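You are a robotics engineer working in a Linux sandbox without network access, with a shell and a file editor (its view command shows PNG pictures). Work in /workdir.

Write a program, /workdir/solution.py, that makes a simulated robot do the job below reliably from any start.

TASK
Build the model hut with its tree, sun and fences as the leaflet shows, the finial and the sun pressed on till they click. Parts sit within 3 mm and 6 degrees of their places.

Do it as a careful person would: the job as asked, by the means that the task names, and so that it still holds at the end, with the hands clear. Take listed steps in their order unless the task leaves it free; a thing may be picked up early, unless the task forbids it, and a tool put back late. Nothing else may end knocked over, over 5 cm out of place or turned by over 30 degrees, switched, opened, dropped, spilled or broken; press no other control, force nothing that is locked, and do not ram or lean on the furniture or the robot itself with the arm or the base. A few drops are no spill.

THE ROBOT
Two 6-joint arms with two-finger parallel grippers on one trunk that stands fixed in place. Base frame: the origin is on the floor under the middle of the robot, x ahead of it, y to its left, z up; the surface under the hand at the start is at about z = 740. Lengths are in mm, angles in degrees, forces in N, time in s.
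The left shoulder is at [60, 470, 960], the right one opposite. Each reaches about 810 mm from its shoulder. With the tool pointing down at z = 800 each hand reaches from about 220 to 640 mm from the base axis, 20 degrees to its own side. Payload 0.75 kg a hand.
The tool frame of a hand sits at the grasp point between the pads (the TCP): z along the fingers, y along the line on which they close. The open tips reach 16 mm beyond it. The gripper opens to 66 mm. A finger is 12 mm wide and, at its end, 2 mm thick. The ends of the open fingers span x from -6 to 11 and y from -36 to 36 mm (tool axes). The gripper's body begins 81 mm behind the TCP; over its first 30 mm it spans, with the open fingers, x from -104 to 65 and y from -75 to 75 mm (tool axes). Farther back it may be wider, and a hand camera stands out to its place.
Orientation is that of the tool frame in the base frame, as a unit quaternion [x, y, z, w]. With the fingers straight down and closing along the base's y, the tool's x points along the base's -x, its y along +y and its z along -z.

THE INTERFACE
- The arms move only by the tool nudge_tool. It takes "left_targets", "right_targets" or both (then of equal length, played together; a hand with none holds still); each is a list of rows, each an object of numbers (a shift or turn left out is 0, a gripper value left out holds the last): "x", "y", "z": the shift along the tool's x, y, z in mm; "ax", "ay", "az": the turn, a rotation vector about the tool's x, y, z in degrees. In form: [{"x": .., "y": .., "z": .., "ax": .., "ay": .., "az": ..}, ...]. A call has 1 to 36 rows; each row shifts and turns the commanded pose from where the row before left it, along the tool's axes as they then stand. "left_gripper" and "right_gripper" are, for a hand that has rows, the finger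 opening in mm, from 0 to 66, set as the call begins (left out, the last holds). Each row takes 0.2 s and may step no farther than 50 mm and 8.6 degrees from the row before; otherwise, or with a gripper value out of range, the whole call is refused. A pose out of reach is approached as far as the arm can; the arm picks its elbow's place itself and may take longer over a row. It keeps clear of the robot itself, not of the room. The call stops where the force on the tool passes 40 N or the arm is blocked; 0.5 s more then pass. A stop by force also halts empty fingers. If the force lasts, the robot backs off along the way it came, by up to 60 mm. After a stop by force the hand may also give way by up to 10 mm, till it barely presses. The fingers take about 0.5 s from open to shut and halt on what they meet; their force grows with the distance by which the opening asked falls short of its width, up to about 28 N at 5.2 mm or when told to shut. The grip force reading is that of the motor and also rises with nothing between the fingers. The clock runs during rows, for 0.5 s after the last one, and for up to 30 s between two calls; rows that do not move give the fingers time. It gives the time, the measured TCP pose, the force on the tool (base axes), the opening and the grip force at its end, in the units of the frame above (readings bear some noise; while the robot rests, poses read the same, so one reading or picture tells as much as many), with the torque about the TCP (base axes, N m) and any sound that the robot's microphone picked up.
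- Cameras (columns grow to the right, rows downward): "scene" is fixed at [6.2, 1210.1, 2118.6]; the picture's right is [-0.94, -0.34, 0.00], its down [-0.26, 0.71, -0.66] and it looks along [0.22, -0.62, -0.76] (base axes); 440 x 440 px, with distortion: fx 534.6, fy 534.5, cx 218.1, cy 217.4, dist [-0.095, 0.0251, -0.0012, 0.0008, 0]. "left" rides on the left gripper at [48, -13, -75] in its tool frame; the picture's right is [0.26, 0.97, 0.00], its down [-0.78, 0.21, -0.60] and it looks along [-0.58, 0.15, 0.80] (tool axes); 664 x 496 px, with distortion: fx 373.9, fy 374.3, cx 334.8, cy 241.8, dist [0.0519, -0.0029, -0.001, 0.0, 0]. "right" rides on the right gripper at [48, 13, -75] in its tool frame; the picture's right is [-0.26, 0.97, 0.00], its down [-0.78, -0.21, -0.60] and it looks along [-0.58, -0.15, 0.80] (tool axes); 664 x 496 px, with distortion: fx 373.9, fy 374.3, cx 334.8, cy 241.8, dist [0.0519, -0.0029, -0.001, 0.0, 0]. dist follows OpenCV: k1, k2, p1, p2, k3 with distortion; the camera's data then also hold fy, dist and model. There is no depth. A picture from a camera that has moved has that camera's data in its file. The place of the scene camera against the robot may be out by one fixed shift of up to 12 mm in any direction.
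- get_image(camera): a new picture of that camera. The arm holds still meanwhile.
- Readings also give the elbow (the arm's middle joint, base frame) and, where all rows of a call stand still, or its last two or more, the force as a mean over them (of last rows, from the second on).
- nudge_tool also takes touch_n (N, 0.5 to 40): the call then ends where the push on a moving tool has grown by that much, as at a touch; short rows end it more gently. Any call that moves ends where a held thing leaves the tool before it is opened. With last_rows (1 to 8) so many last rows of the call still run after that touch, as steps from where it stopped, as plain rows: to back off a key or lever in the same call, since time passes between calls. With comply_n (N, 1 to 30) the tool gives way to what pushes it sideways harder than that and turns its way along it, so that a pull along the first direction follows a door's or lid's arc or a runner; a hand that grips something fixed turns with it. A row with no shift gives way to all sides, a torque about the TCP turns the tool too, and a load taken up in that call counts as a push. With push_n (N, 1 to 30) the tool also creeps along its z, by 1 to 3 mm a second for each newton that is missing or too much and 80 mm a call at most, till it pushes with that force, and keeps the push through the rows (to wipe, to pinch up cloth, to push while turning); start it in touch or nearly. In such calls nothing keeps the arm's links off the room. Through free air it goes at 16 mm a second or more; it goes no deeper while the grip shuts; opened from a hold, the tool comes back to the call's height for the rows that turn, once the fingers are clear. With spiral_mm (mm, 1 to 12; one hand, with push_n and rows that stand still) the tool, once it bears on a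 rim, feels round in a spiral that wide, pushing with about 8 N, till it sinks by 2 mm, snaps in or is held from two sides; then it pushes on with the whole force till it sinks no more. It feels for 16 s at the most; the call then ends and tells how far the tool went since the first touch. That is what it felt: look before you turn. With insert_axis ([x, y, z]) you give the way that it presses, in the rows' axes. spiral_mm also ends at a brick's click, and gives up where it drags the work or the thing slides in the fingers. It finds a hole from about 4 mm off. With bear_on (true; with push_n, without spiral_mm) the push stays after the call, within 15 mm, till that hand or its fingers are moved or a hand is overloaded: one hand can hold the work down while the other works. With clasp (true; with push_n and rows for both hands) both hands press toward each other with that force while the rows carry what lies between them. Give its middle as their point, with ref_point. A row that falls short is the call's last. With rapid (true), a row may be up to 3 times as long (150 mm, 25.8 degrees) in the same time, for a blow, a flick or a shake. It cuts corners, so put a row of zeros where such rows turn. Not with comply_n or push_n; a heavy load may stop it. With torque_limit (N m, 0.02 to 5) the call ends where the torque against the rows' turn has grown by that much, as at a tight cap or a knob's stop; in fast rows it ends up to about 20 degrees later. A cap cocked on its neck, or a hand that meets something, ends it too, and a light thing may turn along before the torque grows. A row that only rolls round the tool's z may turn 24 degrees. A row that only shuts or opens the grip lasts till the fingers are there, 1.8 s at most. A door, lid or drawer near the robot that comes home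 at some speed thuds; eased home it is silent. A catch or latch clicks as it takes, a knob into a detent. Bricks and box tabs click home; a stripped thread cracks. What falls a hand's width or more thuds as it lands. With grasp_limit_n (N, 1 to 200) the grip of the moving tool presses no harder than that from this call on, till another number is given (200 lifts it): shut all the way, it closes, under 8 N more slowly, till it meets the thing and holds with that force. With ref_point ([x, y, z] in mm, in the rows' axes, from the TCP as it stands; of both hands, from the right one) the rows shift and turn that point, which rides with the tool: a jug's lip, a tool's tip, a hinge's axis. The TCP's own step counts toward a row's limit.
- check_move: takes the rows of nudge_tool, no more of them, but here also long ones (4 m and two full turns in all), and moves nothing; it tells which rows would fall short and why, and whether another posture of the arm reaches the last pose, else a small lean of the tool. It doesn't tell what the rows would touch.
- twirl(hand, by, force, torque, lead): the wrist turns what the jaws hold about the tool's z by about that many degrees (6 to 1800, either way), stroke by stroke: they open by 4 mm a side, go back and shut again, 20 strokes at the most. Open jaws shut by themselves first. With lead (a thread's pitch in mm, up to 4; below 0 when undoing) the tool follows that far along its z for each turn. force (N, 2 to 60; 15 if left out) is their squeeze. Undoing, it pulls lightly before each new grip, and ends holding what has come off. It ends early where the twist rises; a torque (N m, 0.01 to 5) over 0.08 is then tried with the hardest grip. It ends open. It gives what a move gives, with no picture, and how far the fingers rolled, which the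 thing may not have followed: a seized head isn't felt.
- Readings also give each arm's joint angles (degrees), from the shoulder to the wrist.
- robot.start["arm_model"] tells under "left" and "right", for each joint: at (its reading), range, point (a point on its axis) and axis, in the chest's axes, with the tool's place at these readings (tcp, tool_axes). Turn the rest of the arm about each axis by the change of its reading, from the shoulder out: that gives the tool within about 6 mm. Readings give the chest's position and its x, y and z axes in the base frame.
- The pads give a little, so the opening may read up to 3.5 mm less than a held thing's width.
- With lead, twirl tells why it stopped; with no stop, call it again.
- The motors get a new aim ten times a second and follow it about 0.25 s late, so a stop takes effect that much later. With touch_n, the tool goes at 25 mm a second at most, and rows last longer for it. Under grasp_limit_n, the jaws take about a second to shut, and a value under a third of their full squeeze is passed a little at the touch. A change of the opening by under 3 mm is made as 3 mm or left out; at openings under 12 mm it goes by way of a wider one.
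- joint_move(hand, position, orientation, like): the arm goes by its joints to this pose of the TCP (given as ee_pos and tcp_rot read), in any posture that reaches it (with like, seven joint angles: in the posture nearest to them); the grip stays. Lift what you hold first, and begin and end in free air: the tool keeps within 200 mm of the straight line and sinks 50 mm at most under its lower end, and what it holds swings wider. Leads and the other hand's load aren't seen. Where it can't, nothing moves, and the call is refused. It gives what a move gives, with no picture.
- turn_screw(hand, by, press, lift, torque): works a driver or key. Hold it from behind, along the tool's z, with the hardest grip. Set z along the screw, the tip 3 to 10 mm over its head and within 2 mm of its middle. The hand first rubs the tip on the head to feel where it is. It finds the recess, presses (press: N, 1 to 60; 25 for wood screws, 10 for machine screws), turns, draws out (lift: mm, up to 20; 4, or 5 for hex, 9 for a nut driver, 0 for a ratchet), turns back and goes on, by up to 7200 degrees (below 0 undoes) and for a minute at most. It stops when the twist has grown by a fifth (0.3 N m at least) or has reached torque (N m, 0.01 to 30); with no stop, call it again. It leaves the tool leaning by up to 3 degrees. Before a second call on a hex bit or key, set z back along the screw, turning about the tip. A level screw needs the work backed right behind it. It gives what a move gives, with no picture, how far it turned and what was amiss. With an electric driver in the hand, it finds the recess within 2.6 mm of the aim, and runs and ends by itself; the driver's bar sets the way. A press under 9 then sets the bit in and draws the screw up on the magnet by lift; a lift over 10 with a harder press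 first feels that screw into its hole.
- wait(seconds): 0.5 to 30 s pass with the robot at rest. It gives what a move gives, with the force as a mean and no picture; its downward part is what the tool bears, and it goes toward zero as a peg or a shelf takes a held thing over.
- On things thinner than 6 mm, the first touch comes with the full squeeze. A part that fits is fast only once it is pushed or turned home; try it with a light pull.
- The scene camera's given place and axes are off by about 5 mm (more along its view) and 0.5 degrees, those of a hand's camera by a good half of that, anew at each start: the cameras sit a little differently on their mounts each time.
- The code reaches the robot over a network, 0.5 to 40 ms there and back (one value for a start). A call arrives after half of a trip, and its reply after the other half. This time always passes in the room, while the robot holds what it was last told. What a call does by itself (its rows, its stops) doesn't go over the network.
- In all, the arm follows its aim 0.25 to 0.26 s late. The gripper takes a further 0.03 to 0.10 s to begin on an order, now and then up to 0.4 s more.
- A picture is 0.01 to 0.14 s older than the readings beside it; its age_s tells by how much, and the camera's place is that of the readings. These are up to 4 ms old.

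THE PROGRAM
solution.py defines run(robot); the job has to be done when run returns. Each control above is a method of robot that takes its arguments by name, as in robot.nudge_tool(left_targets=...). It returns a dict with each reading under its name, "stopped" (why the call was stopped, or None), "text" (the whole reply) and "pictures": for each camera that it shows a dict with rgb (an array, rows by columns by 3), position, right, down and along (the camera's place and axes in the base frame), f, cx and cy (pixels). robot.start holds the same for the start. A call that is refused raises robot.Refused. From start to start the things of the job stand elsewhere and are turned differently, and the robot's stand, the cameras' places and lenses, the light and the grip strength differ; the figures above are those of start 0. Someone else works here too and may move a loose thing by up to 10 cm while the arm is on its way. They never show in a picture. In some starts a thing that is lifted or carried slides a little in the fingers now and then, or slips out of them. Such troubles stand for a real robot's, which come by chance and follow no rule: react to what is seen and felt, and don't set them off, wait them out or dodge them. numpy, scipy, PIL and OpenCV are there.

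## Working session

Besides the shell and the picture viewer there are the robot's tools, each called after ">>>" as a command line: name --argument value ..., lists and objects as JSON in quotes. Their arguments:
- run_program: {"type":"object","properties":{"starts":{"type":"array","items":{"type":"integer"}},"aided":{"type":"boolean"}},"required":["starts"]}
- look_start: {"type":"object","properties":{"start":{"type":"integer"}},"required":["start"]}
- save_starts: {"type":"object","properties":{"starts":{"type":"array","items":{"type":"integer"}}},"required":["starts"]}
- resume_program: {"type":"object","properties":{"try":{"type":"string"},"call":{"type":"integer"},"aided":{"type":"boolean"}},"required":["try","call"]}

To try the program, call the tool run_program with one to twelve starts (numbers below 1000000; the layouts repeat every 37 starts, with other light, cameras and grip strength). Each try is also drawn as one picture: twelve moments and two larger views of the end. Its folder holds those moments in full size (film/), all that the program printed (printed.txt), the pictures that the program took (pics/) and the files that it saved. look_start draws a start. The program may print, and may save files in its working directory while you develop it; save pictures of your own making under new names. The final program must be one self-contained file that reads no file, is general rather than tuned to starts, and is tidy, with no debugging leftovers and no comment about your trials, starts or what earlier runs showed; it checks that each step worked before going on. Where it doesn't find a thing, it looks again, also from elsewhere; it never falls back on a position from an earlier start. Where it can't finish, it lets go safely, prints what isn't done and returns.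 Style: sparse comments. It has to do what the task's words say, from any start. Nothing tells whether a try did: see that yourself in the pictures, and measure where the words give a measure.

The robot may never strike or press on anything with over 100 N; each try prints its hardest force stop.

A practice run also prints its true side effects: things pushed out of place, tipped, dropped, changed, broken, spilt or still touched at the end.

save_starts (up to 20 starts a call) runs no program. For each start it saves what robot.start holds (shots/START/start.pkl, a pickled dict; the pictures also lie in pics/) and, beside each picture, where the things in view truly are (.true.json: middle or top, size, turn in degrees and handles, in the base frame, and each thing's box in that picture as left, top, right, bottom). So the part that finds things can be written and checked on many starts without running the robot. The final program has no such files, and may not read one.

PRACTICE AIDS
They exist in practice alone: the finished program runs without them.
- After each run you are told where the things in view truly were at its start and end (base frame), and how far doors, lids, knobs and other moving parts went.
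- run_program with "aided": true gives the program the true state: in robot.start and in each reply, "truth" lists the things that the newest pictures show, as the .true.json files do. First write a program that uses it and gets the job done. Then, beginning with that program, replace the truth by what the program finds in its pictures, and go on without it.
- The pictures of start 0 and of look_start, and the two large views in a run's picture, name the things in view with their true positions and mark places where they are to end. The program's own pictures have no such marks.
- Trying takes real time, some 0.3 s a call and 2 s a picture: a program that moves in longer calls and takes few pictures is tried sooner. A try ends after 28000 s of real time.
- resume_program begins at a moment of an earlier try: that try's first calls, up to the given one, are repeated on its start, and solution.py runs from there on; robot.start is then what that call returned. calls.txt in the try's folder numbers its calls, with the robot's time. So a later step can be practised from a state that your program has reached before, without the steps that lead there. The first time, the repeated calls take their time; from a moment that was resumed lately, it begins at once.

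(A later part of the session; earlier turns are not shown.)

View /workdir/v/a.png

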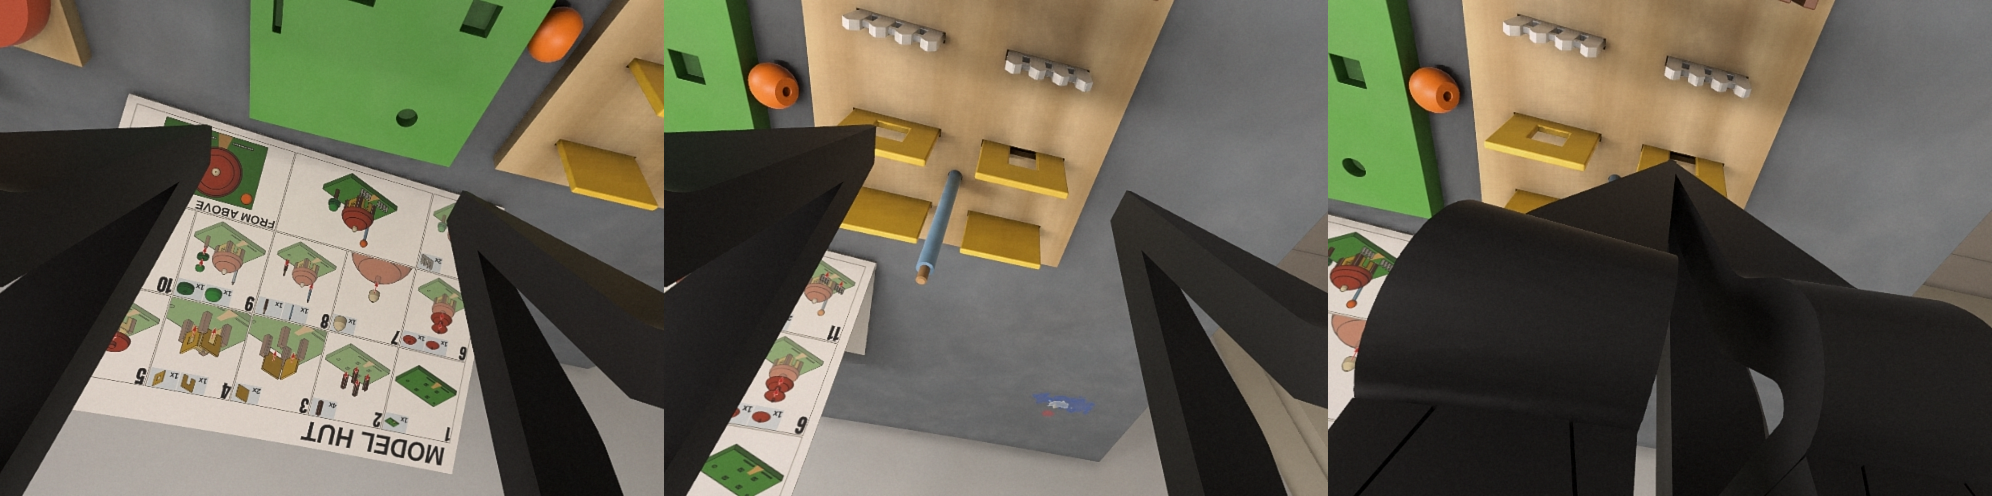

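```bash
cd /workdir && python3 - <<'EOF'
import pickle,numpy as np
np.set_printoptions(precision=2, suppress=True, linewidth=160)
from scipy.spatial.transform import Rotation as Rot
for s in (0,1,2,3,20):
    d=pickle.load(open(f'shots/{s}/start.pkl','rb'))
    for h in ('left','right'):
        m=d['arm_model'][h]
        P=np.array(m['point']);A=np.array(m['axis']);q=np.array(m['at'])
        # undo to zero pose
        tcp=np.array(m['tcp']);T=np.array(m['tool_axes']).T
        P=P.copy();A=A.copy()
        for j in range(7):
            if j==2: continue
            R=Rot.from_rotvec(-np.radians(q[j])*A[j]/np.linalg.norm(A[j])).as_matrix()
            for k in range(j+1,7):
                P[k]=P[j]+R@(P[k]-P[j]);A[k]=R@A[k]
            tcp=P[j]+R@(tcp-P[j]);T=R@T
        if s in(0,20): print(h,np.c_[P,A],tcp,T,sep='\n')
        else: print(P[3],P[5],tcp)
        p=d['pictures'][h]
        Rt=Rot.from_quat(d[h+'_tcp_rot']).as_matrix()
        print('cam',Rt.T@(p['position']-d[h+'_ee_pos']), (Rt.T@np.c_[p['right'],p['down'],p['along']]).T.ravel().round(3), p['f'],p['fy'],p['cx'],p['cy'],p['dist'], d['chest position'])
for s in range(37):
    d=pickle.load(open(f'shots/{s}/start.pkl','rb'))
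    p=d['pictures']['scene'];q=d['pictures']['right']
    print(s,p['f'],p['dist'].round(3),q['f'],q['cx'],q['cy'],q['dist'].round(3),d['arm_model']['left']['point'][1])
EOF
```

```text
left
[[ 60.   470.   -48.     0.     0.    -1.  ]
 [ 60.   470.     0.    -0.     1.     0.  ]
 [ 60.   470.     0.     0.     0.     0.  ]
 [119.48 469.98 299.97  -0.     1.    -0.  ]
 [119.43 469.95 499.99   0.    -0.    -1.  ]
 [119.4  470.04 600.01  -0.     1.     0.  ]
 [119.42 470.   704.71   0.    -0.    -1.  ]]
[119.26 470.   799.72]
[[ 1.  0. -0.]
 [-0.  1.  0.]
 [ 0. -0.  1.]]
cam [ 48.29 -12.2  -74.17] [ 0.26  0.97  0.   -0.78  0.21 -0.6  -0.58  0.15  0.8 ] 373.9 374.3 334.8 241.8 [ 0.05 -0.   -0.    0.    0.  ] [-0.0, -0.0, 959.8]
right
[[  60.   -470.    -48.1     0.      0.      1.  ]
 [  60.   -470.     -0.      0.      1.      0.  ]
 [  60.   -470.     -0.      0.      0.      0.  ]
 [ 119.56 -470.03  299.94    0.      1.     -0.  ]
 [ 119.57 -469.93  499.98    0.      0.      1.  ]
 [ 119.52 -470.01  599.97    0.      1.     -0.  ]
 [ 119.57 -469.97  704.78    0.      0.      1.  ]]
[ 119.5  -469.89  799.79]
[[ 1. -0. -0.]
 [ 0.  1.  0.]
 [ 0.  0.  1.]]
cam [ 48.22  12.75 -74.04] [-0.26  0.97  0.   -0.78 -0.2  -0.6  -0.58 -0.15  0.8 ] 373.9 374.3 334.8 241.8 [ 0.05 -0.   -0.    0.    0.  ] [-0.0, -0.0, 959.8]
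[119.5  470.01 300.03] [119.48 470.02 600.07] [119.37 469.99 799.79]
cam [ 47.3  -13.61 -74.29] [ 0.26  0.97  0.   -0.78  0.21 -0.6  -0.58  0.15  0.8 ] 373.9 374.3 334.8 241.8 [ 0.05 -0.   -0.    0.    0.  ] [-0.2, -0.0, 960.0]
[ 119.54 -470.05  300.03] [ 119.55 -470.    599.99] [ 119.51 -470.01  799.7 ]
cam [ 48.11  12.91 -73.42] [-0.26  0.97  0.   -0.78 -0.2  -0.6  -0.58 -0.15  0.8 ] 373.9 374.3 334.8 241.8 [ 0.05 -0.   -0.    0.    0.  ] [-0.2, -0.0, 960.0]
[119.59 469.98 300.02] [119.66 469.99 599.94] [119.58 470.01 799.65]
cam [ 48.   -12.   -74.32] [ 0.26  0.97  0.   -0.78  0.2  -0.6  -0.58  0.15  0.8 ] 373.9 374.3 334.8 241.8 [ 0.05 -0.   -0.    0.    0.  ] [-0.2, 0.0, 960.0]
[ 119.5  -469.97  300.02] [ 119.56 -470.02  600.08] [ 119.52 -469.97  799.8 ]
cam [ 48.41  12.71 -73.47] [-0.26  0.97  0.   -0.78 -0.21 -0.6  -0.58 -0.15  0.8 ] 373.9 374.3 334.8 241.8 [ 0.05 -0.   -0.    0.    0.  ] [-0.2, 0.0, 960.0]
[119.61 470.02 300.02] [119.66 470.02 599.97] [119.55 469.92 799.67]
cam [ 47.92 -11.6  -74.46] [ 0.26  0.97 -0.   -0.78  0.2  -0.6  -0.58  0.15  0.8 ] 373.9 374.3 334.8 241.8 [ 0.05 -0.   -0.    0.    0.  ] [-0.2, 0.0, 960.0]
[ 119.53 -470.01  299.96] [ 119.49 -470.    600.06] [ 119.5  -469.96  799.88]
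cam [ 48.34  12.87 -73.34] [-0.26  0.97 -0.   -0.77 -0.21 -0.6  -0.58 -0.15  0.8 ] 373.9 374.3 334.8 241.8 [ 0.05 -0.   -0.    0.    0.  ] [-0.2, 0.0, 960.0]
left
[[ 60.   470.   -48.     0.     0.    -1.  ]
 [ 60.   470.     0.     0.     1.     0.  ]
 [ 60.   470.     0.     0.     0.     0.  ]
 [119.59 470.   300.01   0.     1.     0.  ]
 [119.6  470.03 499.99  -0.    -0.    -1.  ]
 [119.6  470.01 599.95   0.     1.    -0.  ]
 [119.6  470.04 704.66  -0.    -0.    -1.  ]]
[119.54 470.04 799.66]
[[ 1.  0. -0.]
 [-0.  1.  0.]
 [ 0. -0.  1.]]
cam [ 49.22 -13.   -74.11] [ 0.26  0.97 -0.   -0.77  0.21 -0.6  -0.58  0.16  0.8 ] 373.9 374.3 334.8 241.8 [ 0.05 -0.   -0.    0.    0.  ] [-0.0, 0.0, 960.0]
right
[[  60.   -470.    -48.1     0.      0.      1.  ]
 [  60.   -470.     -0.     -0.      1.      0.  ]
 [  60.   -470.     -0.      0.      0.      0.  ]
 [ 119.56 -470.    300.02   -0.      1.      0.  ]
 [ 119.61 -470.    499.95    0.     -0.      1.  ]
 [ 119.62 -470.02  600.06   -0.      1.      0.  ]
 [ 119.67 -470.07  704.77    0.     -0.      1.  ]]
[ 119.65 -470.12  799.78]
[[ 1. -0. -0.]
 [ 0.  1. -0.]
 [ 0.  0.  1.]]
cam [ 48.19  12.81 -74.12] [-0.26  0.97  0.   -0.78 -0.2  -0.6  -0.58 -0.15  0.8 ] 373.9 374.3 334.8 241.8 [ 0.05 -0.   -0.    0.    0.  ] [-0.0, 0.0, 960.0]
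0 534.6 [-0.1   0.03 -0.    0.    0.  ] 373.9 334.8 241.8 [ 0.05 -0.   -0.    0.    0.  ] [60.0, 470.0, 0.0]
1 534.6 [-0.1   0.03 -0.    0.    0.  ] 373.9 334.8 241.8 [ 0.05 -0.   -0.    0.    0.  ] [60.0, 470.0, 0.0]
2 371.2 [-0.1   0.03 -0.    0.    0.  ] 373.9 334.8 241.8 [ 0.05 -0.   -0.    0.    0.  ] [60.0, 470.0, 0.0]
3 470.8 [-0.1   0.03 -0.    0.    0.  ] 373.9 334.8 241.8 [ 0.05 -0.   -0.    0.    0.  ] [60.0, 470.0, 0.0]
4 460.1 [-0.1   0.03 -0.    0.    0.  ] 373.9 334.8 241.8 [ 0.05 -0.   -0.    0.    0.  ] [60.0, 470.0, 0.0]
5 436.2 [-0.1   0.03 -0.    0.    0.  ] 373.9 334.8 241.8 [ 0.05 -0.   -0.    0.    0.  ] [60.0, 470.0, 0.0]
6 534.6 [-0.1   0.03 -0.    0.    0.  ] 373.9 334.8 241.8 [ 0.05 -0.   -0.    0.    0.  ] [60.0, 470.0, 0.0]
7 473.0 [-0.1   0.03 -0.    0.    0.  ] 373.9 334.8 241.8 [ 0.05 -0.   -0.    0.    0.  ] [60.0, 470.0, 0.0]
8 534.6 [-0.1   0.03 -0.    0.    0.  ] 373.9 334.8 241.8 [ 0.05 -0.   -0.    0.    0.  ] [60.0, 470.0, 0.0]
9 450.9 [-0.1   0.03 -0.    0.    0.  ] 373.9 334.8 241.8 [ 0.05 -0.   -0.    0.    0.  ] [60.0, 470.0, 0.0]
10 534.6 [-0.1   0.03 -0.    0.    0.  ] 373.9 334.8 241.8 [ 0.05 -0.   -0.    0.    0.  ] [60.0, 470.0, 0.0]
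11 442.2 [-0.1   0.03 -0.    0.    0.  ] 373.9 334.8 241.8 [ 0.05 -0.   -0.    0.    0.  ] [60.0, 470.0, 0.0]
12 534.6 [-0.1   0.03 -0.    0.    0.  ] 373.9 334.8 241.8 [ 0.05 -0.   -0.    0.    0.  ] [60.0, 470.0, 0.0]
13 409.9 [-0.1   0.03 -0.    0.    0.  ] 373.9 334.8 241.8 [ 0.05 -0.   -0.    0.    0.  ] [60.0, 470.0, 0.0]
14 414.6 [-0.1   0.03 -0.    0.    0.  ] 373.9 334.8 241.8 [ 0.05 -0.   -0.    0.    0.  ] [60.0, 470.0, 0.0]
15 370.9 [-0.1   0.03 -0.    0.    0.  ] 373.9 334.8 241.8 [ 0.05 -0.   -0.    0.    0.  ] [60.0, 470.0, 0.0]
16 534.6 [-0.1   0.03 -0.    0.    0.  ] 373.9 334.8 241.8 [ 0.05 -0.   -0.    0.    0.  ] [60.0, 470.0, 0.0]
17 497.4 [-0.1   0.03 -0.    0.    0.  ] 373.9 334.8 241.8 [ 0.05 -0.   -0.    0.    0.  ] [60.0, 470.0, 0.0]
18 382.6 [-0.1   0.03 -0.    0.    0.  ] 373.9 334.8 241.8 [ 0.05 -0.   -0.    0.    0.  ] [60.0, 470.0, 0.0]
19 504.6 [-0.1   0.03 -0.    0.    0.  ] 373.9 334.8 241.8 [ 0.05 -0.   -0.    0.    0.  ] [60.0, 470.0, 0.0]
20 426.2 [-0.1   0.03 -0.    0.    0.  ] 373.9 334.8 241.8 [ 0.05 -0.   -0.    0.    0.  ] [60.0, 470.0, 0.0]
21 424.2 [-0.1   0.03 -0.    0.    0.  ] 373.9 334.8 241.8 [ 0.05 -0.   -0.    0.    0.  ] [60.0, 470.0, 0.0]
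22 529.8 [-0.1   0.03 -0.    0.    0.  ] 373.9 334.8 241.8 [ 0.05 -0.   -0.    0.    0.  ] [60.0, 470.0, 0.0]
23 534.6 [-0.1   0.03 -0.    0.    0.  ] 373.9 334.8 241.8 [ 0.05 -0.   -0.    0.    0.  ] [60.0, 470.0, 0.0]
24 369.1 [-0.1   0.03 -0.    0.    0.  ] 373.9 334.8 241.8 [ 0.05 -0.   -0.    0.    0.  ] [60.0, 470.0, 0.0]
25 534.6 [-0.1   0.03 -0.    0.    0.  ] 373.9 334.8 241.8 [ 0.05 -0.   -0.    0.    0.  ] [60.0, 470.0, 0.0]
26 514.1 [-0.1   0.03 -0.    0.    0.  ] 373.9 334.8 241.8 [ 0.05 -0.   -0.    0.    0.  ] [60.0, 470.0, 0.0]
27 531.1 [-0.1   0.03 -0.    0.    0.  ] 373.9 334.8 241.8 [ 0.05 -0.   -0.    0.    0.  ] [60.0, 470.0, 0.0]
28 534.6 [-0.1   0.03 -0.    0.    0.  ] 373.9 334.8 241.8 [ 0.05 -0.   -0.    0.    0.  ] [60.0, 470.0, 0.0]
29 525.6 [-0.1   0.03 -0.    0.    0.  ] 373.9 334.8 241.8 [ 0.05 -0.   -0.    0.    0.  ] [60.0, 470.0, 0.0]
30 480.3 [-0.1   0.03 -0.    0.    0.  ] 373.9 334.8 241.8 [ 0.05 -0.   -0.    0.    0.  ] [60.0, 470.0, 0.0]
31 530.2 [-0.1   0.03 -0.    0.    0.  ] 373.9 334.8 241.8 [ 0.05 -0.   -0.    0.    0.  ] [60.0, 470.0, 0.0]
32 469.9 [-0.1   0.03 -0.    0.    0.  ] 373.9 334.8 241.8 [ 0.05 -0.   -0.    0.    0.  ] [60.0, 470.0, 0.0]
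33 534.6 [-0.1   0.03 -0.    0.    0.  ] 373.9 334.8 241.8 [ 0.05 -0.   -0.    0.    0.  ] [60.0, 470.0, 0.0]
34 377.8 [-0.1   0.03 -0.    0.    0.  ] 373.9 334.8 241.8 [ 0.05 -0.   -0.    0.    0.  ] [60.0, 470.0, 0.0]
35 391.0 [-0.1   0.03 -0.    0.    0.  ] 373.9 334.8 241.8 [ 0.05 -0.   -0.    0.    0.  ] [60.0, 470.0, 0.0]
36 418.4 [-0.1   0.03 -0.    0.    0.  ] 373.9 334.8 241.8 [ 0.05 -0.   -0.    0.    0.  ] [60.0, 470.0, 0.0]
```

```bash
cd /workdir && python3 - <<'EOF'
import pickle,numpy as np,cv2
rows=[]
for h,(x0,y0),(x1,y1) in (('left',(180,105),(435,175)),('right',(180,170),(450,105))):
  for (x,y) in ((x0,y0),(x1,y1)):
    r=[]
    for s in range(10):
        d=pickle.load(open(f'shots/{s}/start.pkl','rb'))
        im=d['pictures'][h]['rgb'][:,:,::-1]
        c=cv2.resize(im[y-10:y+70,x-10:x+54],None,fx=3,fy=3,interpolation=cv2.INTER_NEAREST)
        c=(255*(c/255.)**0.6).astype(np.uint8)
        c[::30]=(0,0,255);c[:,::30]=(0,0,255)
        r.append(c)
    rows.append(np.hstack(r))
cv2.imwrite('v/a.png',np.vstack(rows))
EOF
```

```text
(no output)
```

View /workdir/v/a.png

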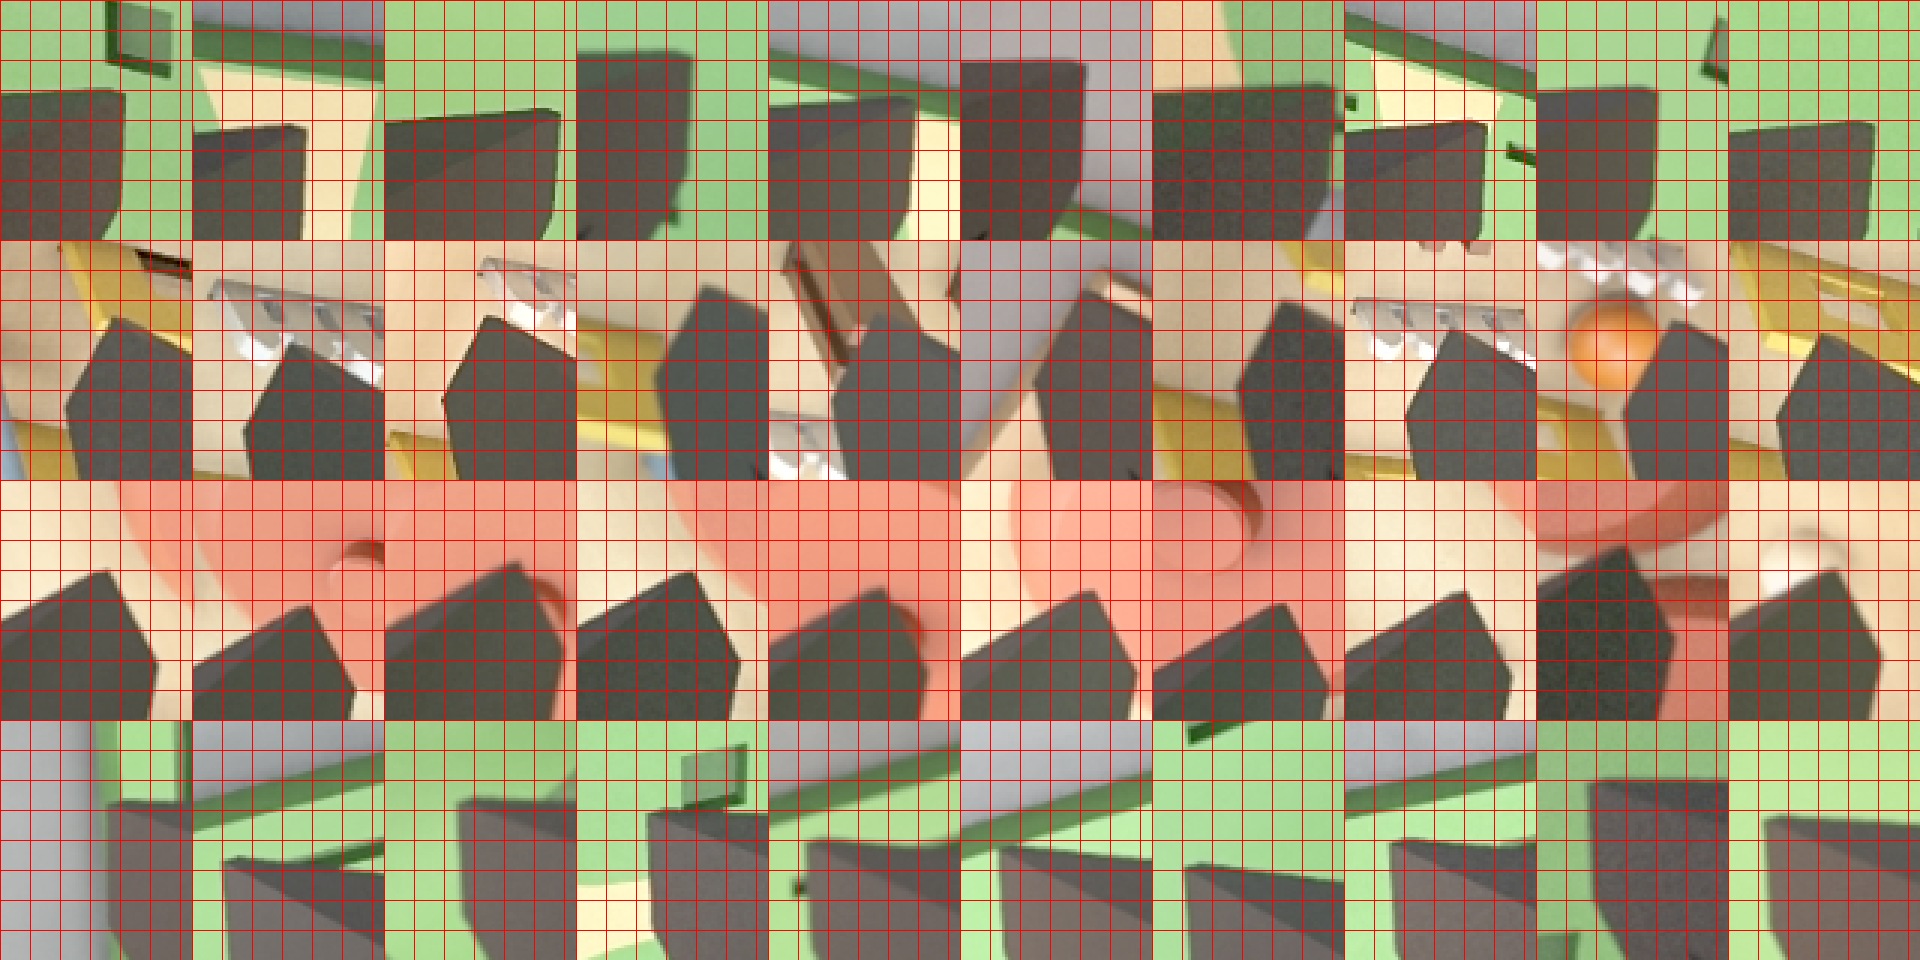

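```bash
cd /workdir && cat > dev/base0.py <<'EOF'
import numpy as np, cv2, time, pickle, os
from scipy.spatial.transform import Rotation as Rot
np.set_printoptions(precision=2, suppress=True, linewidth=160)
DOWN = np.diag([-1.0, 1.0, -1.0])
def rz(a): return Rot.from_euler('z', a, degrees=True).as_matrix()
def ry(a): return Rot.from_euler('y', a, degrees=True).as_matrix()
def rx(a): return Rot.from_euler('x', a, degrees=True).as_matrix()
SH = {'left': np.array([60, 470, 960.]), 'right': np.array([60, -470, 960.])}
SG = {'left': -1, 'right': 1}
def fk(h, q):
    s = SG[h]
    R = rz(s*q[0]) @ ry(q[1]); p = SH[h] + R @ [59.55, 0, 300]
    R = R @ ry(q[2]); p = p + R @ [0, 0, 300]
    R = R @ rz(s*q[3]) @ ry(q[4]) @ rz(s*q[5])
    return p + R[:, 2] * 199.75, R
def ik(h, p, R):
    s = SG[h]
    w = p - R[:, 2] * 199.75 - SH[h]
    a1 = np.degrees(np.arctan2(w[1], w[0])); r = np.hypot(w[0], w[1]); d = np.hypot(r, w[2])
    L1, L2 = 305.85, 300
    if d > 603: return None
    e = np.degrees(np.arccos((d*d - L1*L1 - L2*L2) / (2*L1*L2)))
    b = np.degrees(np.arctan2(r, w[2])) - np.degrees(np.arctan2(L2*np.sin(np.radians(e)), L1 + L2*np.cos(np.radians(e))))
    q2 = b - 11.227; q4 = e + 11.227
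    a5, q6, a7 = Rot.from_matrix((rz(a1) @ ry(q2+q4)).T @ R).as_euler('ZYZ', degrees=True)
    q = np.array([s*a1, q2, q4, s*a5, q6, s*a7])
    if q2 > 68 or q2 < -100 or q4 > 170 or abs(a5) > 120 or q6 > 123 or q6 < 10 or abs(a7) > 171: return None
    return q
CAMP = {'left': np.array([48, -13, -74.5]), 'right': np.array([48, 13, -74.5])}
CAMA = {'left': np.array([-.58, .15, .8]), 'right': np.array([-.58, -.15, .8])}
class Bot:
    def __init__(s, robot):
        s.r = robot; s.last = robot.start; s.log=[]
        s.cmd = {h: s.pose(h) for h in ('left', 'right')}
    def pose(s, h):
        return np.array(s.last[h + '_ee_pos'], float), Rot.from_quat(s.last[h + '_tcp_rot']).as_matrix()
    def rows(s, h, p, R, step=40, astep=8):
        p0, R0 = s.cmd[h]
        q0, q1 = ik(h, p0, R0), ik(h, p, R)
        ang = np.degrees(Rot.from_matrix(R0.T @ R).magnitude())
        if ang > 30 and q0 is not None and q1 is not None:
            for n in range(2, 200):
                P = [(p0 + (p-p0)*k/n, fk(h, q0 + (q1-q0)*k/n)[1]) for k in range(n+1)]
                P = [fk(h, q0 + (q1-q0)*k/n) for k in range(n+1)]
                P[0] = (p0, R0); P[-1] = (p, R)
                if all(np.linalg.norm(a[0]-b[0]) <= step and np.degrees(Rot.from_matrix(a[1].T@b[1]).magnitude()) <= astep for a, b in zip(P, P[1:])): break
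        else:
            rv = Rot.from_matrix(R0.T @ R).as_rotvec(degrees=True)
            n = int(max(1, np.ceil(np.linalg.norm(p - p0) / step), np.ceil(np.linalg.norm(rv) / astep)))
            P = [(p0 + (p-p0)*k/n, R0 @ Rot.from_rotvec(rv*k/n, degrees=True).as_matrix()) for k in range(n+1)]
        out = []
        for a, b in zip(P, P[1:]):
            d = a[1].T @ (b[0]-a[0]); v = Rot.from_matrix(a[1].T@b[1]).as_rotvec(degrees=True)
            out.append(dict(zip(('x','y','z','ax','ay','az'), map(float, (*d, *v)))))
        return out
    def go(s, h, p, R, grip=None, step=40, hold=1, **kw):
        p = np.array(p, float)
        rows = s.rows(h, p, R, step) + [dict(x=0.0)] * hold
        for k in range(0, len(rows), 36):
            a = {h + '_targets': rows[k:k+36]}
            if grip is not None: a[h + '_gripper'] = grip
            s.last = s.r.nudge_tool(**a, **kw)
        s.cmd[h] = (p, R)
        q, Q = s.pose(h)
        print('go', h, p, 'err', q - p, Rot.from_matrix(Q @ R.T).as_rotvec(degrees=True), 'F', s.last[h + '_force'], 't', s.last['t'], s.last['stopped'], s.last[h+'_finger_gap'], s.last[h+'_grasp_force'])
        if s.last['stopped'] or 'out of reach' in s.last['text']:
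            print(s.last['text']); s.cmd[h] = (q, Q)
        return s.last
    def view(s, h, target, dist, yaw, tilt, roll=0):
        R = rz(yaw) @ ry(-tilt) @ rx(roll) @ DOWN
        a = np.array([-0.5, 0.1 * -SG[h], 0.86])
        p = np.array(target) - dist * (R @ a) - R @ CAMP[h]
        return (p, R) if ik(h, p, R) is not None else None
    def pic(s, c, tag=''):
        r = s.r.get_image(camera=c)
        s.log.append(dict(cam=c, tag=tag, pic=r['pictures'][c], truth=r.get('truth'), last={k: v for k, v in s.last.items() if k not in ('pictures','truth')}, cmd=s.cmd.get(c)))
        return r['pictures'][c]
    def save(s):
        pickle.dump(s.log, open('log.pkl', 'wb'))
EOF
cat dev/base0.py > solution.py && cat >> solution.py <<'EOF'
def run(robot):
    b = Bot(robot)
    def shot(h, tgt, dist, yaw, tilt, tag, safe=960):
        v = b.view(h, tgt, dist, yaw, tilt)
        if v is None: print('no', h, tag, yaw, tilt); return
        p0, R0 = b.cmd[h]
        if p0[2] < safe and ik(h, np.r_[p0[:2], safe], R0) is not None: b.go(h, np.r_[p0[:2], safe], R0)
        if v[0][2] < safe and ik(h, np.r_[v[0][:2], safe], v[1]) is not None: b.go(h, np.r_[v[0][:2], safe], v[1])
        b.go(h, *v); b.pic(h, tag)
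    b.go('right', [300, -300, 1050], DOWN)
    for g in (66, 56, 46, 36, 26, 16, 6, 0, 66):
        b.go('left', [330, 250, 1000], DOWN, grip=g, hold=4); b.pic('left', 'grip')
    for yaw, tilt, d in ((0, -15, 330), (-40, -15, 330), (-90, -10, 330), (30, 0, 330), (-130, 0, 330)):
        shot('left', [465, 174, 766], d, yaw, tilt, 'lawn')
    for t in ([430, 200, 766], [520, 200, 766], [400, 130, 766], [520, 130, 766]):
        shot('left', t, 150, -30, -15, 'lawnclose', safe=880)
    for yaw, tilt in ((0, -20), (-90, -20), (90, -20), (-140, 0), (45, 0)):
        shot('left', [354, 475, 830], 140, yaw, tilt, 'post', safe=900)
    shot('left', [450, 450, 760], 330, 0, -15, 'tray')
    shot('left', [450, 450, 760], 330, -60, -10, 'tray')
    shot('left', [450, 450, 760], 330, 60, -10, 'tray')
    shot('left', [420, 400, 790], 160, 0, 0, 'fence')
    shot('left', [492, 391, 810], 150, -10, 0, 'wall')
    shot('left', [492, 501, 810], 150, 10, 0, 'wall')
    shot('left', [530, 446, 880], 150, 0, 0, 'pole')
    b.go('left', [300, 450, 1050], DOWN)
    for g in (66, 56, 46, 36, 26, 16, 6, 0, 66):
        b.go('right', [330, -250, 1000], DOWN, grip=g, hold=4); b.pic('right', 'grip')
    for yaw, tilt in ((0, -10), (60, -10), (-50, 0), (110, 0)):
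        shot('right', [450, -220, 770], 330, yaw, tilt, 'rtray')
    for t, n in (([532, -151, 795], 'large'), ([379, -135, 795], 'medium'), ([339, -323, 790], 'small'), ([443, -292, 840], 'trunk'), ([501, -284, 775], 'crown'), ([440, -235, 775], 'finial')):
        shot('right', t, 190, 30, 0, n)
        shot('right', t, 190, 80, 0, n)
    b.go('right', [300, -300, 1050], DOWN)
    b.save()
EOF
```

```text
(no output)
```

>>> run_program --starts '[0]'

```text
start 0: the program ran to its end; ended at 187 s after 157 calls; force stops 0; side effects: none; picture: runs/005_start0/film.png
truly, at the start (base frame, mm): model lawn middle [465.0, 174.0, 753.0], turned 0.0 degrees; grooved corner post middle [354.0, 531.0, 789.0], turned -90.0 degrees; grooved corner post middle [354.0, 475.0, 789.0], turned -90.0 degrees; grooved corner post middle [354.0, 419.0, 789.0], turned -90.0 degrees; grooved corner post middle [353.0, 363.0, 789.0], turned -90.0 degrees; door wall middle [492.0, 501.0, 783.0], turned -90.0 degrees; window wall middle [491.0, 391.0, 783.0], turned -90.0 degrees; plain wall middle [567.0, 500.0, 783.0], turned -90.0 degrees; plain wall middle [566.0, 390.0, 783.0], turned -90.0 degrees; picket fence middle [420.0, 502.0, 770.0], turned -90.0 degrees; picket fence middle [419.0, 392.0, 770.0], turned -90.0 degrees; large roof tier middle [532.0, -151.0, 772.0], turned -93.0 degrees; medium roof tier middle [379.0, -135.0, 776.0], turned -93.0 degrees; small roof tier middle [339.0, -323.0, 773.0], turned -145.0 degrees; tree trunk middle [443.0, -292.0, 801.0], turned -93.0 degrees; large tree crown middle [501.0, -284.0, 769.0], turned -93.0 degrees
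truly, at the end (base frame, mm): model lawn middle [465.0, 174.0, 753.0], turned 0.0 degrees; grooved corner post middle [354.0, 531.0, 789.0], turned -90.0 degrees; grooved corner post middle [354.0, 475.0, 789.0], turned -90.0 degrees; grooved corner post middle [354.0, 419.0, 789.0], turned -90.0 degrees; grooved corner post middle [353.0, 363.0, 789.0], turned -90.0 degrees; door wall middle [492.0, 501.0, 783.0], turned -90.0 degrees; window wall middle [491.0, 391.0, 783.0], turned -90.0 degrees; plain wall middle [567.0, 500.0, 783.0], turned -90.0 degrees; plain wall middle [566.0, 390.0, 783.0], turned -90.0 degrees; picket fence middle [420.0, 502.0, 770.0], turned -90.0 degrees; picket fence middle [419.0, 392.0, 770.0], turned -90.0 degrees; large roof tier middle [532.0, -151.0, 772.0], turned -93.0 degrees; medium roof tier middle [379.0, -135.0, 776.0], turned -93.0 degrees; small roof tier middle [339.0, -323.0, 773.0], turned -145.0 degrees; tree trunk middle [443.0, -292.0, 801.0], turned -93.0 degrees; large tree crown middle [501.0, -284.0, 769.0], turned -93.0 degrees
8] F [-0.4, -0.1, -5.2] t 153.7 None 65.9 0.1
go right [ 324.93 -368.24  960.  ] err [-4.73 -0.76 -0.5 ] [ 0.75  0.18 -0.14] F [-6.7, -0.7, -1.4] t 155.8 None 65.9 0.1
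go right [ 324.93 -368.24  878.9 ] err [1.17 2.24 6.1 ] [ 1.07 -0.74 -0.23] F [1.0, 0.1, 4.0] t 157.1 None 65.9 0.0
go right [ 324.93 -368.24  960.  ] err [-2.93  0.04 -7.3 ] [ 0.42  1.1  -0.14] F [-0.3, 0.1, -5.9] t 158.4 None 65.9 0.0
go right [ 399.3 -310.3  960. ] err [-1.9 -1.4  1.2] [0.69 0.07 0.02] F [-6.7, -4.6, -2.3] t 160.6 None 65.9 0.0
go right [ 399.3 -310.3  928.9] err [2.6 0.5 6.5] [ 0.84 -0.49  0.02] F [1.3, 1.0, 4.1] t 161.5 None 65.9 0.0
go right [ 399.3 -310.3  960. ] err [ -1.1  -1.1 -10. ] [-0.08  1.64  0.13] F [0.7, -0.7, -5.0] t 162.4 None 65.9 0.1
go right [ 428.93 -337.24  960.  ] err [-2.33  0.54  1.6 ] [ 0.75  0.18 -0.23] F [-8.0, -2.0, -2.1] t 164.5 None 65.9 0.2
go right [ 428.93 -337.24  928.9 ] err [1.17 1.24 5.8 ] [ 0.87 -0.32 -0.23] F [0.5, 0.5, 3.8] t 165.4 None 65.9 0.1
go right [ 428.93 -337.24  960.  ] err [ -3.03   0.14 -12.  ] [ 0.1   2.03 -0.23] F [0.2, -0.1, -4.9] t 166.4 None 65.9 0.0
go right [ 457.3 -302.3  960. ] err [-1.8 -1.3  1.3] [0.66 0.18 0.13] F [-4.6, -2.0, 0.1] t 168.5 None 65.9 0.0
go right [ 457.3 -302.3  863.9] err [2.3 3.1 5.9] [ 0.84 -0.49  0.13] F [1.2, 0.2, 3.1] t 169.8 None 65.9 0.0
go right [ 457.3 -302.3  960. ] err [ -2.3   1.3 -13.3] [-0.    1.78  0.27] F [-1.5, -0.4, -6.1] t 171.1 None 65.9 0.0
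go right [ 486.93 -329.24  960.  ] err [-3.73  0.14  2.2 ] [ 0.73  0.02 -0.3 ] F [-9.3, -1.9, -1.8] t 173.2 None 65.9 0.1
go right [ 486.93 -329.24  863.9 ] err [1.07 1.24 7.  ] [ 0.77 -0.56 -0.39] F [1.9, 0.4, 3.2] t 174.6 None 65.9 0.2
go right [ 486.93 -329.24  960.  ] err [ -3.33  -0.06 -15.4 ] [ 0.08  1.86 -0.23] F [-1.2, -0.2, -5.1] t 175.9 None 65.9 0.2
go right [ 396.3 -253.3  960. ] err [ 0.4  0.1 -6.4] [0.07 1.08 0.02] F [6.9, 4.1, -0.1] t 178.0 None 65.9 0.0
go right [ 396.3 -253.3  863.9] err [1.6 1.4 7.8] [ 0.92 -0.35 -0.2 ] F [-0.8, 0.2, 3.2] t 179.3 None 65.9 0.0
go right [ 396.3 -253.3  960. ] err [ -3.4  -3.  -11.2] [-0.22  1.72 -0.09] F [-0.7, 0.3, -5.4] t 180.7 None 65.9 0.0
go right [ 425.93 -280.24  960.  ] err [-3.13  0.64  3.6 ] [ 0.79 -0.23 -0.14] F [-7.2, -4.2, -0.8] t 182.8 None 65.9 0.1
go right [ 425.93 -280.24  863.9 ] err [ 1.47  1.34 10.  ] [ 0.93 -0.57 -0.14] F [1.0, 1.3, 3.1] t 184.1 None 65.9 0.1
go right [ 300. -300. 1050.] err [ 3.2  0.  -1. ] [0.46 0.34 0.23] F [6.6, 3.7, 1.2] t 187.0 None 65.9 0.1
```

```bash
cd /workdir; ls runs; cat runs/005*/printed.txt | cut -c1-170 | grep -v "^left\|^right\|^chest" | head -60
```

```text
002_start1
004_start0
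005_start0
go right [ 300. -300. 1050.] err [ 1.5  0.6 -2.1] [ 0.    0.8  -0.11] F [5.9, 4.1, 3.1] t 2.2 None 65.9 0.1
go left [ 330.  250. 1000.] err [ 2.1  1.4 -3.7] [ 0.8   0.46 -0.11] F [6.6, -5.4, 1.9] t 4.3 None 65.9 0.1
go left [ 330.  250. 1000.] err [ 1.6  1.  -3.9] [ 0.69  0.46 -0.11] F [6.5, -4.7, 2.0] t 6.0 None 56.0 0.1
go left [ 330.  250. 1000.] err [ 1.5  0.9 -3.8] [ 0.69  0.46 -0.23] F [3.2, -2.9, 0.4] t 7.8 None 46.1 0.1
go left [ 330.  250. 1000.] err [ 1.4  0.8 -3.8] [ 0.69  0.34 -0.23] F [3.3, -3.1, -0.1] t 9.5 None 36.0 0.1
go left [ 330.  250. 1000.] err [ 1.3  0.8 -3.8] [ 0.69  0.34 -0.23] F [5.1, -2.7, 1.4] t 11.0 None 25.9 0.1
go left [ 330.  250. 1000.] err [ 1.2  0.8 -3.8] [ 0.69  0.34 -0.23] F [4.4, -2.3, 0.1] t 12.7 None 16.0 0.1
go left [ 330.  250. 1000.] err [ 1.1  0.8 -3.8] [ 0.69  0.34 -0.23] F [4.4, -3.9, 0.6] t 14.5 None 6.1 0.1
go left [ 330.  250. 1000.] err [ 1.   0.8 -3.8] [ 0.69  0.34 -0.23] F [4.1, -2.0, 0.6] t 16.0 None 0.0 21.7
go left [ 330.  250. 1000.] err [ 1.   0.8 -3.8] [ 0.69  0.34 -0.23] F [4.6, -3.5, 1.3] t 17.9 None 65.6 0.1
go left [406.16 154.   998.45] err [-2.36 -0.4  -0.25] [ 0.2  -0.41 -0.26] F [-11.9, 8.7, -4.8] t 19.5 None 65.6 0.0
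go left [407.07 196.5  998.45] err [  1.73  -3.2  -11.85] [0.75 0.87 0.2 ] F [10.2, -9.2, 1.5] t 21.4 None 65.6 0.0
go left [445.   252.88 992.44] err [  0.5   -3.78 -10.74] [0.96 1.38 0.04] F [11.1, -7.2, 3.3] t 23.6 None 65.6 0.1
go left [373.68  98.18 975.3 ] err [0.62 3.02 1.2 ] [ 0.53 -0.21 -0.2 ] F [-7.0, 10.8, -3.5] t 27.5 None 65.6 0.1
go left [524.89 276.48 975.3 ] err [-1.69 -0.88  1.8 ] [-0.2   0.16  0.05] F [-12.2, 4.7, -3.5] t 32.5 None 65.6 0.1
go left [418.63 204.26 880.  ] err [2.67 0.24 4.6 ] [-0.04 -0.59 -0.18] F [1.8, -0.7, 3.5] t 35.9 None 65.6 0.0
go left [418.63 204.26 825.63] err [ 3.77 -0.16  4.57] [ 0.1  -0.63  0.02] F [2.6, -1.6, 3.0] t 37.0 None 65.6 0.0
go left [418.63 204.26 880.  ] err [ -2.43   3.64 -15.9 ] [ 1.48  1.52 -0.19] F [-1.4, 1.7, -4.4] t 38.1 None 65.6 0.1
go left [508.63 204.26 880.  ] err [-0.33 -0.66  1.6 ] [ 0.14 -0.05  0.06] F [-15.4, 9.5, -1.7] t 39.4 None 65.6 0.0
go left [508.63 204.26 825.63] err [ 2.07 -1.66  5.77] [-0.09 -0.46  0.06] F [2.9, -2.1, 3.1] t 40.6 None 65.6 0.0
go left [508.63 204.26 880.  ] err [ -3.63   1.24 -20.3 ] [1.49 1.87 0.05] F [-2.0, 0.5, -4.6] t 41.7 None 65.6 0.1
go left [388.63 134.26 880.  ] err [  0.97   2.14 -14.2 ] [ 1.84  1.07 -0.26] F [11.1, -9.5, -1.8] t 43.2 None 65.6 0.1
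go left [388.63 134.26 825.63] err [ 2.17 -1.16  3.97] [ 0.11 -0.65  0.16] F [1.2, -1.8, 4.2] t 44.3 None 65.6 0.1
no left lawnclose -30 -15
go left [388.63 134.26 900.  ] err [ -3.63   3.54 -16.7 ] [ 2.    1.26 -0.27] F [-1.1, 0.6, -4.8] t 45.5 None 65.6 0.0
go left [349.03 474.   900.  ] err [ 1.97 -1.   -5.1 ] [-0.47  1.32 -0.03] F [9.1, 0.4, -0.8] t 48.2 None 65.6 0.1
go left [349.03 474.   880.66] err [ 4.17 -0.7   3.94] [-0.36 -0.55 -0.05] F [1.8, 0.0, 4.5] t 49.1 None 65.6 0.1
go left [349.03 474.   900.  ] err [-1.53 -1.   -9.5 ] [-0.47  1.68 -0.03] F [-1.5, -0.5, -5.4] t 50.0 None 65.6 0.2
go left [353.   479.97 900.  ] err [ 1.   -0.37 -4.5 ] [-0.21  0.97  0.58] F [7.3, -1.2, -2.0] t 53.2 None 65.6 0.2
go left [353.   479.97 880.66] err [ 2.2  -0.77  4.74] [-0.54 -0.61  0.22] F [1.5, -0.5, 5.6] t 54.1 None 65.6 0.1
go left [353.   479.97 900.  ] err [-2.8   0.43 -6.4 ] [0.03 1.26 0.3 ] F [0.0, 0.3, -5.5] t 55.0 None 65.6 0.1
go left [355.   470.03 900.  ] err [-1.2  -2.13 -1.3 ] [-0.12 -0.   -0.49] F [-5.2, -1.3, -1.2] t 60.4 None 65.6 0.1
go left [355.   470.03 880.66] err [ 2.6  -1.63  3.74] [-0.19 -0.55 -0.31] F [2.1, 0.0, 3.4] t 61.3 None 65.6 0.0
go left [355.   470.03 900.  ] err [-3.5  -2.63 -7.2 ] [-0.7   1.26 -0.3 ] F [-0.4, -1.6, -5.2] t 62.2 None 65.6 0.0
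go left [370.21 489.91 900.  ] err [-3.51 -1.01 -7.7 ] [-0.62  1.36  0.39] F [-0.2, 0.1, -3.4] t 68.9 None 65.6 0.1
go left [370.21 489.91 875.9 ] err [ 2.29 -0.51  4.3 ] [-0.56 -0.81  0.24] F [2.0, 0.4, 4.8] t 69.8 None 65.6 0.2
go left [370.21 489.91 900.  ] err [-2.91 -1.21 -8.6 ] [-0.69  1.21  0.24] F [-1.0, 0.6, -5.4] t 70.7 None 65.6 0.1
go left [339.15 458.74 900.  ] err [ 2.15 -1.04 -3.4 ] [-0.41  0.7   0.03] F [7.4, 1.3, -0.3] t 76.3 None 65.6 0.1
go left [339.15 458.74 875.9 ] err [ 4.15 -0.94  4.3 ] [-0.46 -0.69  0.03] F [1.0, 0.7, 3.3] t 77.2 None 65.6 0.0
go left [339.15 458.74 960.  ] err [-2.25 -1.34 -8.1 ] [-0.48  1.16  0.03] F [0.3, 1.5, -6.0] t 78.5 None 65.6 0.1
go left [391.16 430.   992.45] err [-1.36  1.1   1.05] [-0.15 -0.07  0.6 ] F [-8.8, 1.2, -4.2] t 80.5 None 65.6 0.0
go left [393.24 508.31 986.44] err [ 2.16 -1.51 -6.44] [-0.54  1.05 -0.03] F [9.4, -0.4, 1.6] t 82.8 None 65.6 0.0
go left [427.88 371.69 986.44] err [-0.48  1.91  0.46] [-0.02 -0.08 -0.12] F [-8.5, 1.2, -3.2] t 86.8 None 65.6 0.1
go left [388. 397. 960.] err [ 1.9 -0.3 -5.4] [-0.11  0.8   0.46] F [8.8, -0.8, 0.6] t 89.1 None 65.6 0.1
go left [388.  397.  853.1] err [ 3.7 -1.1  5.3] [-0.34 -0.69  0.11] F [0.9, -0.8, 3.8] t 90.4 None 65.6 0.0
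go left [388. 397. 960.] err [ -1.6  -0.7 -11. ] [0.   1.38 0.  ] F [-0.5, -0.8, -4.5] t 91.8 None 65.6 0.0
go left [465.06 393.72 960.  ] err [-0.76 -0.92 -2.3 ] [-0.47 -0.07 -0.1 ] F [-8.7, 1.1, -1.6] t 92.9 None 65.6 0.2
go left [465.06 393.72 864.5 ] err [ 2.44 -1.22  4.1 ] [-0.52 -0.65  0.02] F [2.2, -0.1, 3.4] t 94.2 None 65.6 0.1
go left [465.06 393.72 960.  ] err [ -1.66  -0.42 -14.1 ] [-0.19  1.74 -0.21] F [-1.1, -0.4, -4.8] t 95.5 None 65.6 0.0
go left [465.76 494.34 960.  ] err [-0.26 -0.54 -9.  ] [-0.57  1.22 -0.24] F [6.9, 0.1, -0.2] t 96.8 None 65.6 0.2
go left [465.76 494.34 864.5 ] err [3.54 0.16 3.1 ] [-0.51 -0.74 -0.02] F [2.0, 0.5, 3.7] t 98.2 None 65.6 0.2
go left [465.76 494.34 960.  ] err [ -1.16  -1.24 -13.4 ] [-0.72  1.66 -0.13] F [-0.7, 0.1, -5.0] t 99.5 None 65.6 0.1
go left [503. 444. 960.] err [-2.2  1.7  0.1] [-0.34 -0.34  0.57] F [-10.1, 1.8, -2.4] t 100.6 None 65.6 0.1
go left [503.  444.  934.5] err [1.1 1.8 4.8] [-0.46 -0.69  0.46] F [1.8, 0.2, 3.6] t 101.5 None 65.6 0.1
go left [ 300.  450. 1050.] err [ 5.1  0.7 -4.4] [-0.34  0.   -0.11] F [7.9, 0.2, 2.6] t 103.5 None 65.6 0.2
go right [ 330. -250. 1000.] err [-1.2 -3.8  3.5] [ 0.46  0.46 -0.11] F [-4.7, -4.6, -1.5] t 105.2 None 65.9 0.1
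go right [ 330. -250. 1000.] err [-0.6 -2.9  3.7] [ 0.34  0.11 -0.11] F [-3.4, -3.8, 0.2] t 106.7 None 56.0 0.2
go right [ 330. -250. 1000.] err [-0.2 -2.5  3.8] [ 0.46  0.   -0.11] F [-2.6, -1.8, -0.3] t 108.4 None 46.1 0.0
go right [ 330. -250. 1000.] err [ 0.2 -2.4  3.6] [ 0.57 -0.11 -0.23] F [-1.2, -1.6, 0.6] t 110.1 None 36.0 0.0
go right [ 330. -250. 1000.] err [ 0.5 -2.1  3.4] [ 0.69 -0.23 -0.23] F [0.0, 0.6, 2.0] t 111.7 None 25.9 0.0
```

```bash
cd /workdir && cat > dev/mont.py <<'EOF'
import sys,pickle,numpy as np,cv2
def mont(ims,cols,out,scale=1):
    h=max(i.shape[0] for i in ims);w=max(i.shape[1] for i in ims)
    ims=[np.pad(i,((0,h-i.shape[0]),(0,w-i.shape[1]),(0,0))) for i in ims]
    while len(ims)%cols: ims.append(np.zeros_like(ims[0]))
    M=np.vstack([np.hstack(ims[i:i+cols]) for i in range(0,len(ims),cols)])
    if scale!=1: M=cv2.resize(M,None,fx=scale,fy=scale,interpolation=cv2.INTER_CUBIC if scale>1 else cv2.INTER_AREA)
    cv2.imwrite(out,M)
if __name__=='__main__':
    L=pickle.load(open(sys.argv[1]+'/log.pkl','rb'))
    if len(sys.argv)==2:
        print([(i,e['tag']) for i,e in enumerate(L)]); sys.exit()
    ims=[]
    for i in sys.argv[2].split(','):
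        im=L[int(i)]['pic']['rgb'][:,:,::-1].copy(); cv2.putText(im,i,(5,20),0,0.7,(0,0,255),2); ims.append(im)
    mont(ims,int(sys.argv[3]) if len(sys.argv)>3 else 3,'v/a.png',float(sys.argv[4]) if len(sys.argv)>4 else 1)
EOF
python3 dev/mont.py runs/005_start0; python3 dev/mont.py runs/005_start0 9,14,15,17,18,19
```

```text
[(0, 'grip'), (1, 'grip'), (2, 'grip'), (3, 'grip'), (4, 'grip'), (5, 'grip'), (6, 'grip'), (7, 'grip'), (8, 'grip'), (9, 'lawn'), (10, 'lawn'), (11, 'lawn'), (12, 'lawn'), (13, 'lawn'), (14, 'lawnclose'), (15, 'lawnclose'), (16, 'lawnclose'), (17, 'post'), (18, 'post'), (19, 'post'), (20, 'post'), (21, 'post'), (22, 'tray'), (23, 'tray'), (24, 'tray'), (25, 'fence'), (26, 'wall'), (27, 'wall'), (28, 'pole'), (29, 'grip'), (30, 'grip'), (31, 'grip'), (32, 'grip'), (33, 'grip'), (34, 'grip'), (35, 'grip'), (36, 'grip'), (37, 'grip'), (38, 'rtray'), (39, 'rtray'), (40, 'rtray'), (41, 'rtray'), (42, 'large'), (43, 'large'), (44, 'medium'), (45, 'medium'), (46, 'small'), (47, 'small'), (48, 'trunk'), (49, 'trunk'), (50, 'crown'), (51, 'crown'), (52, 'finial'), (53, 'finial')]
```

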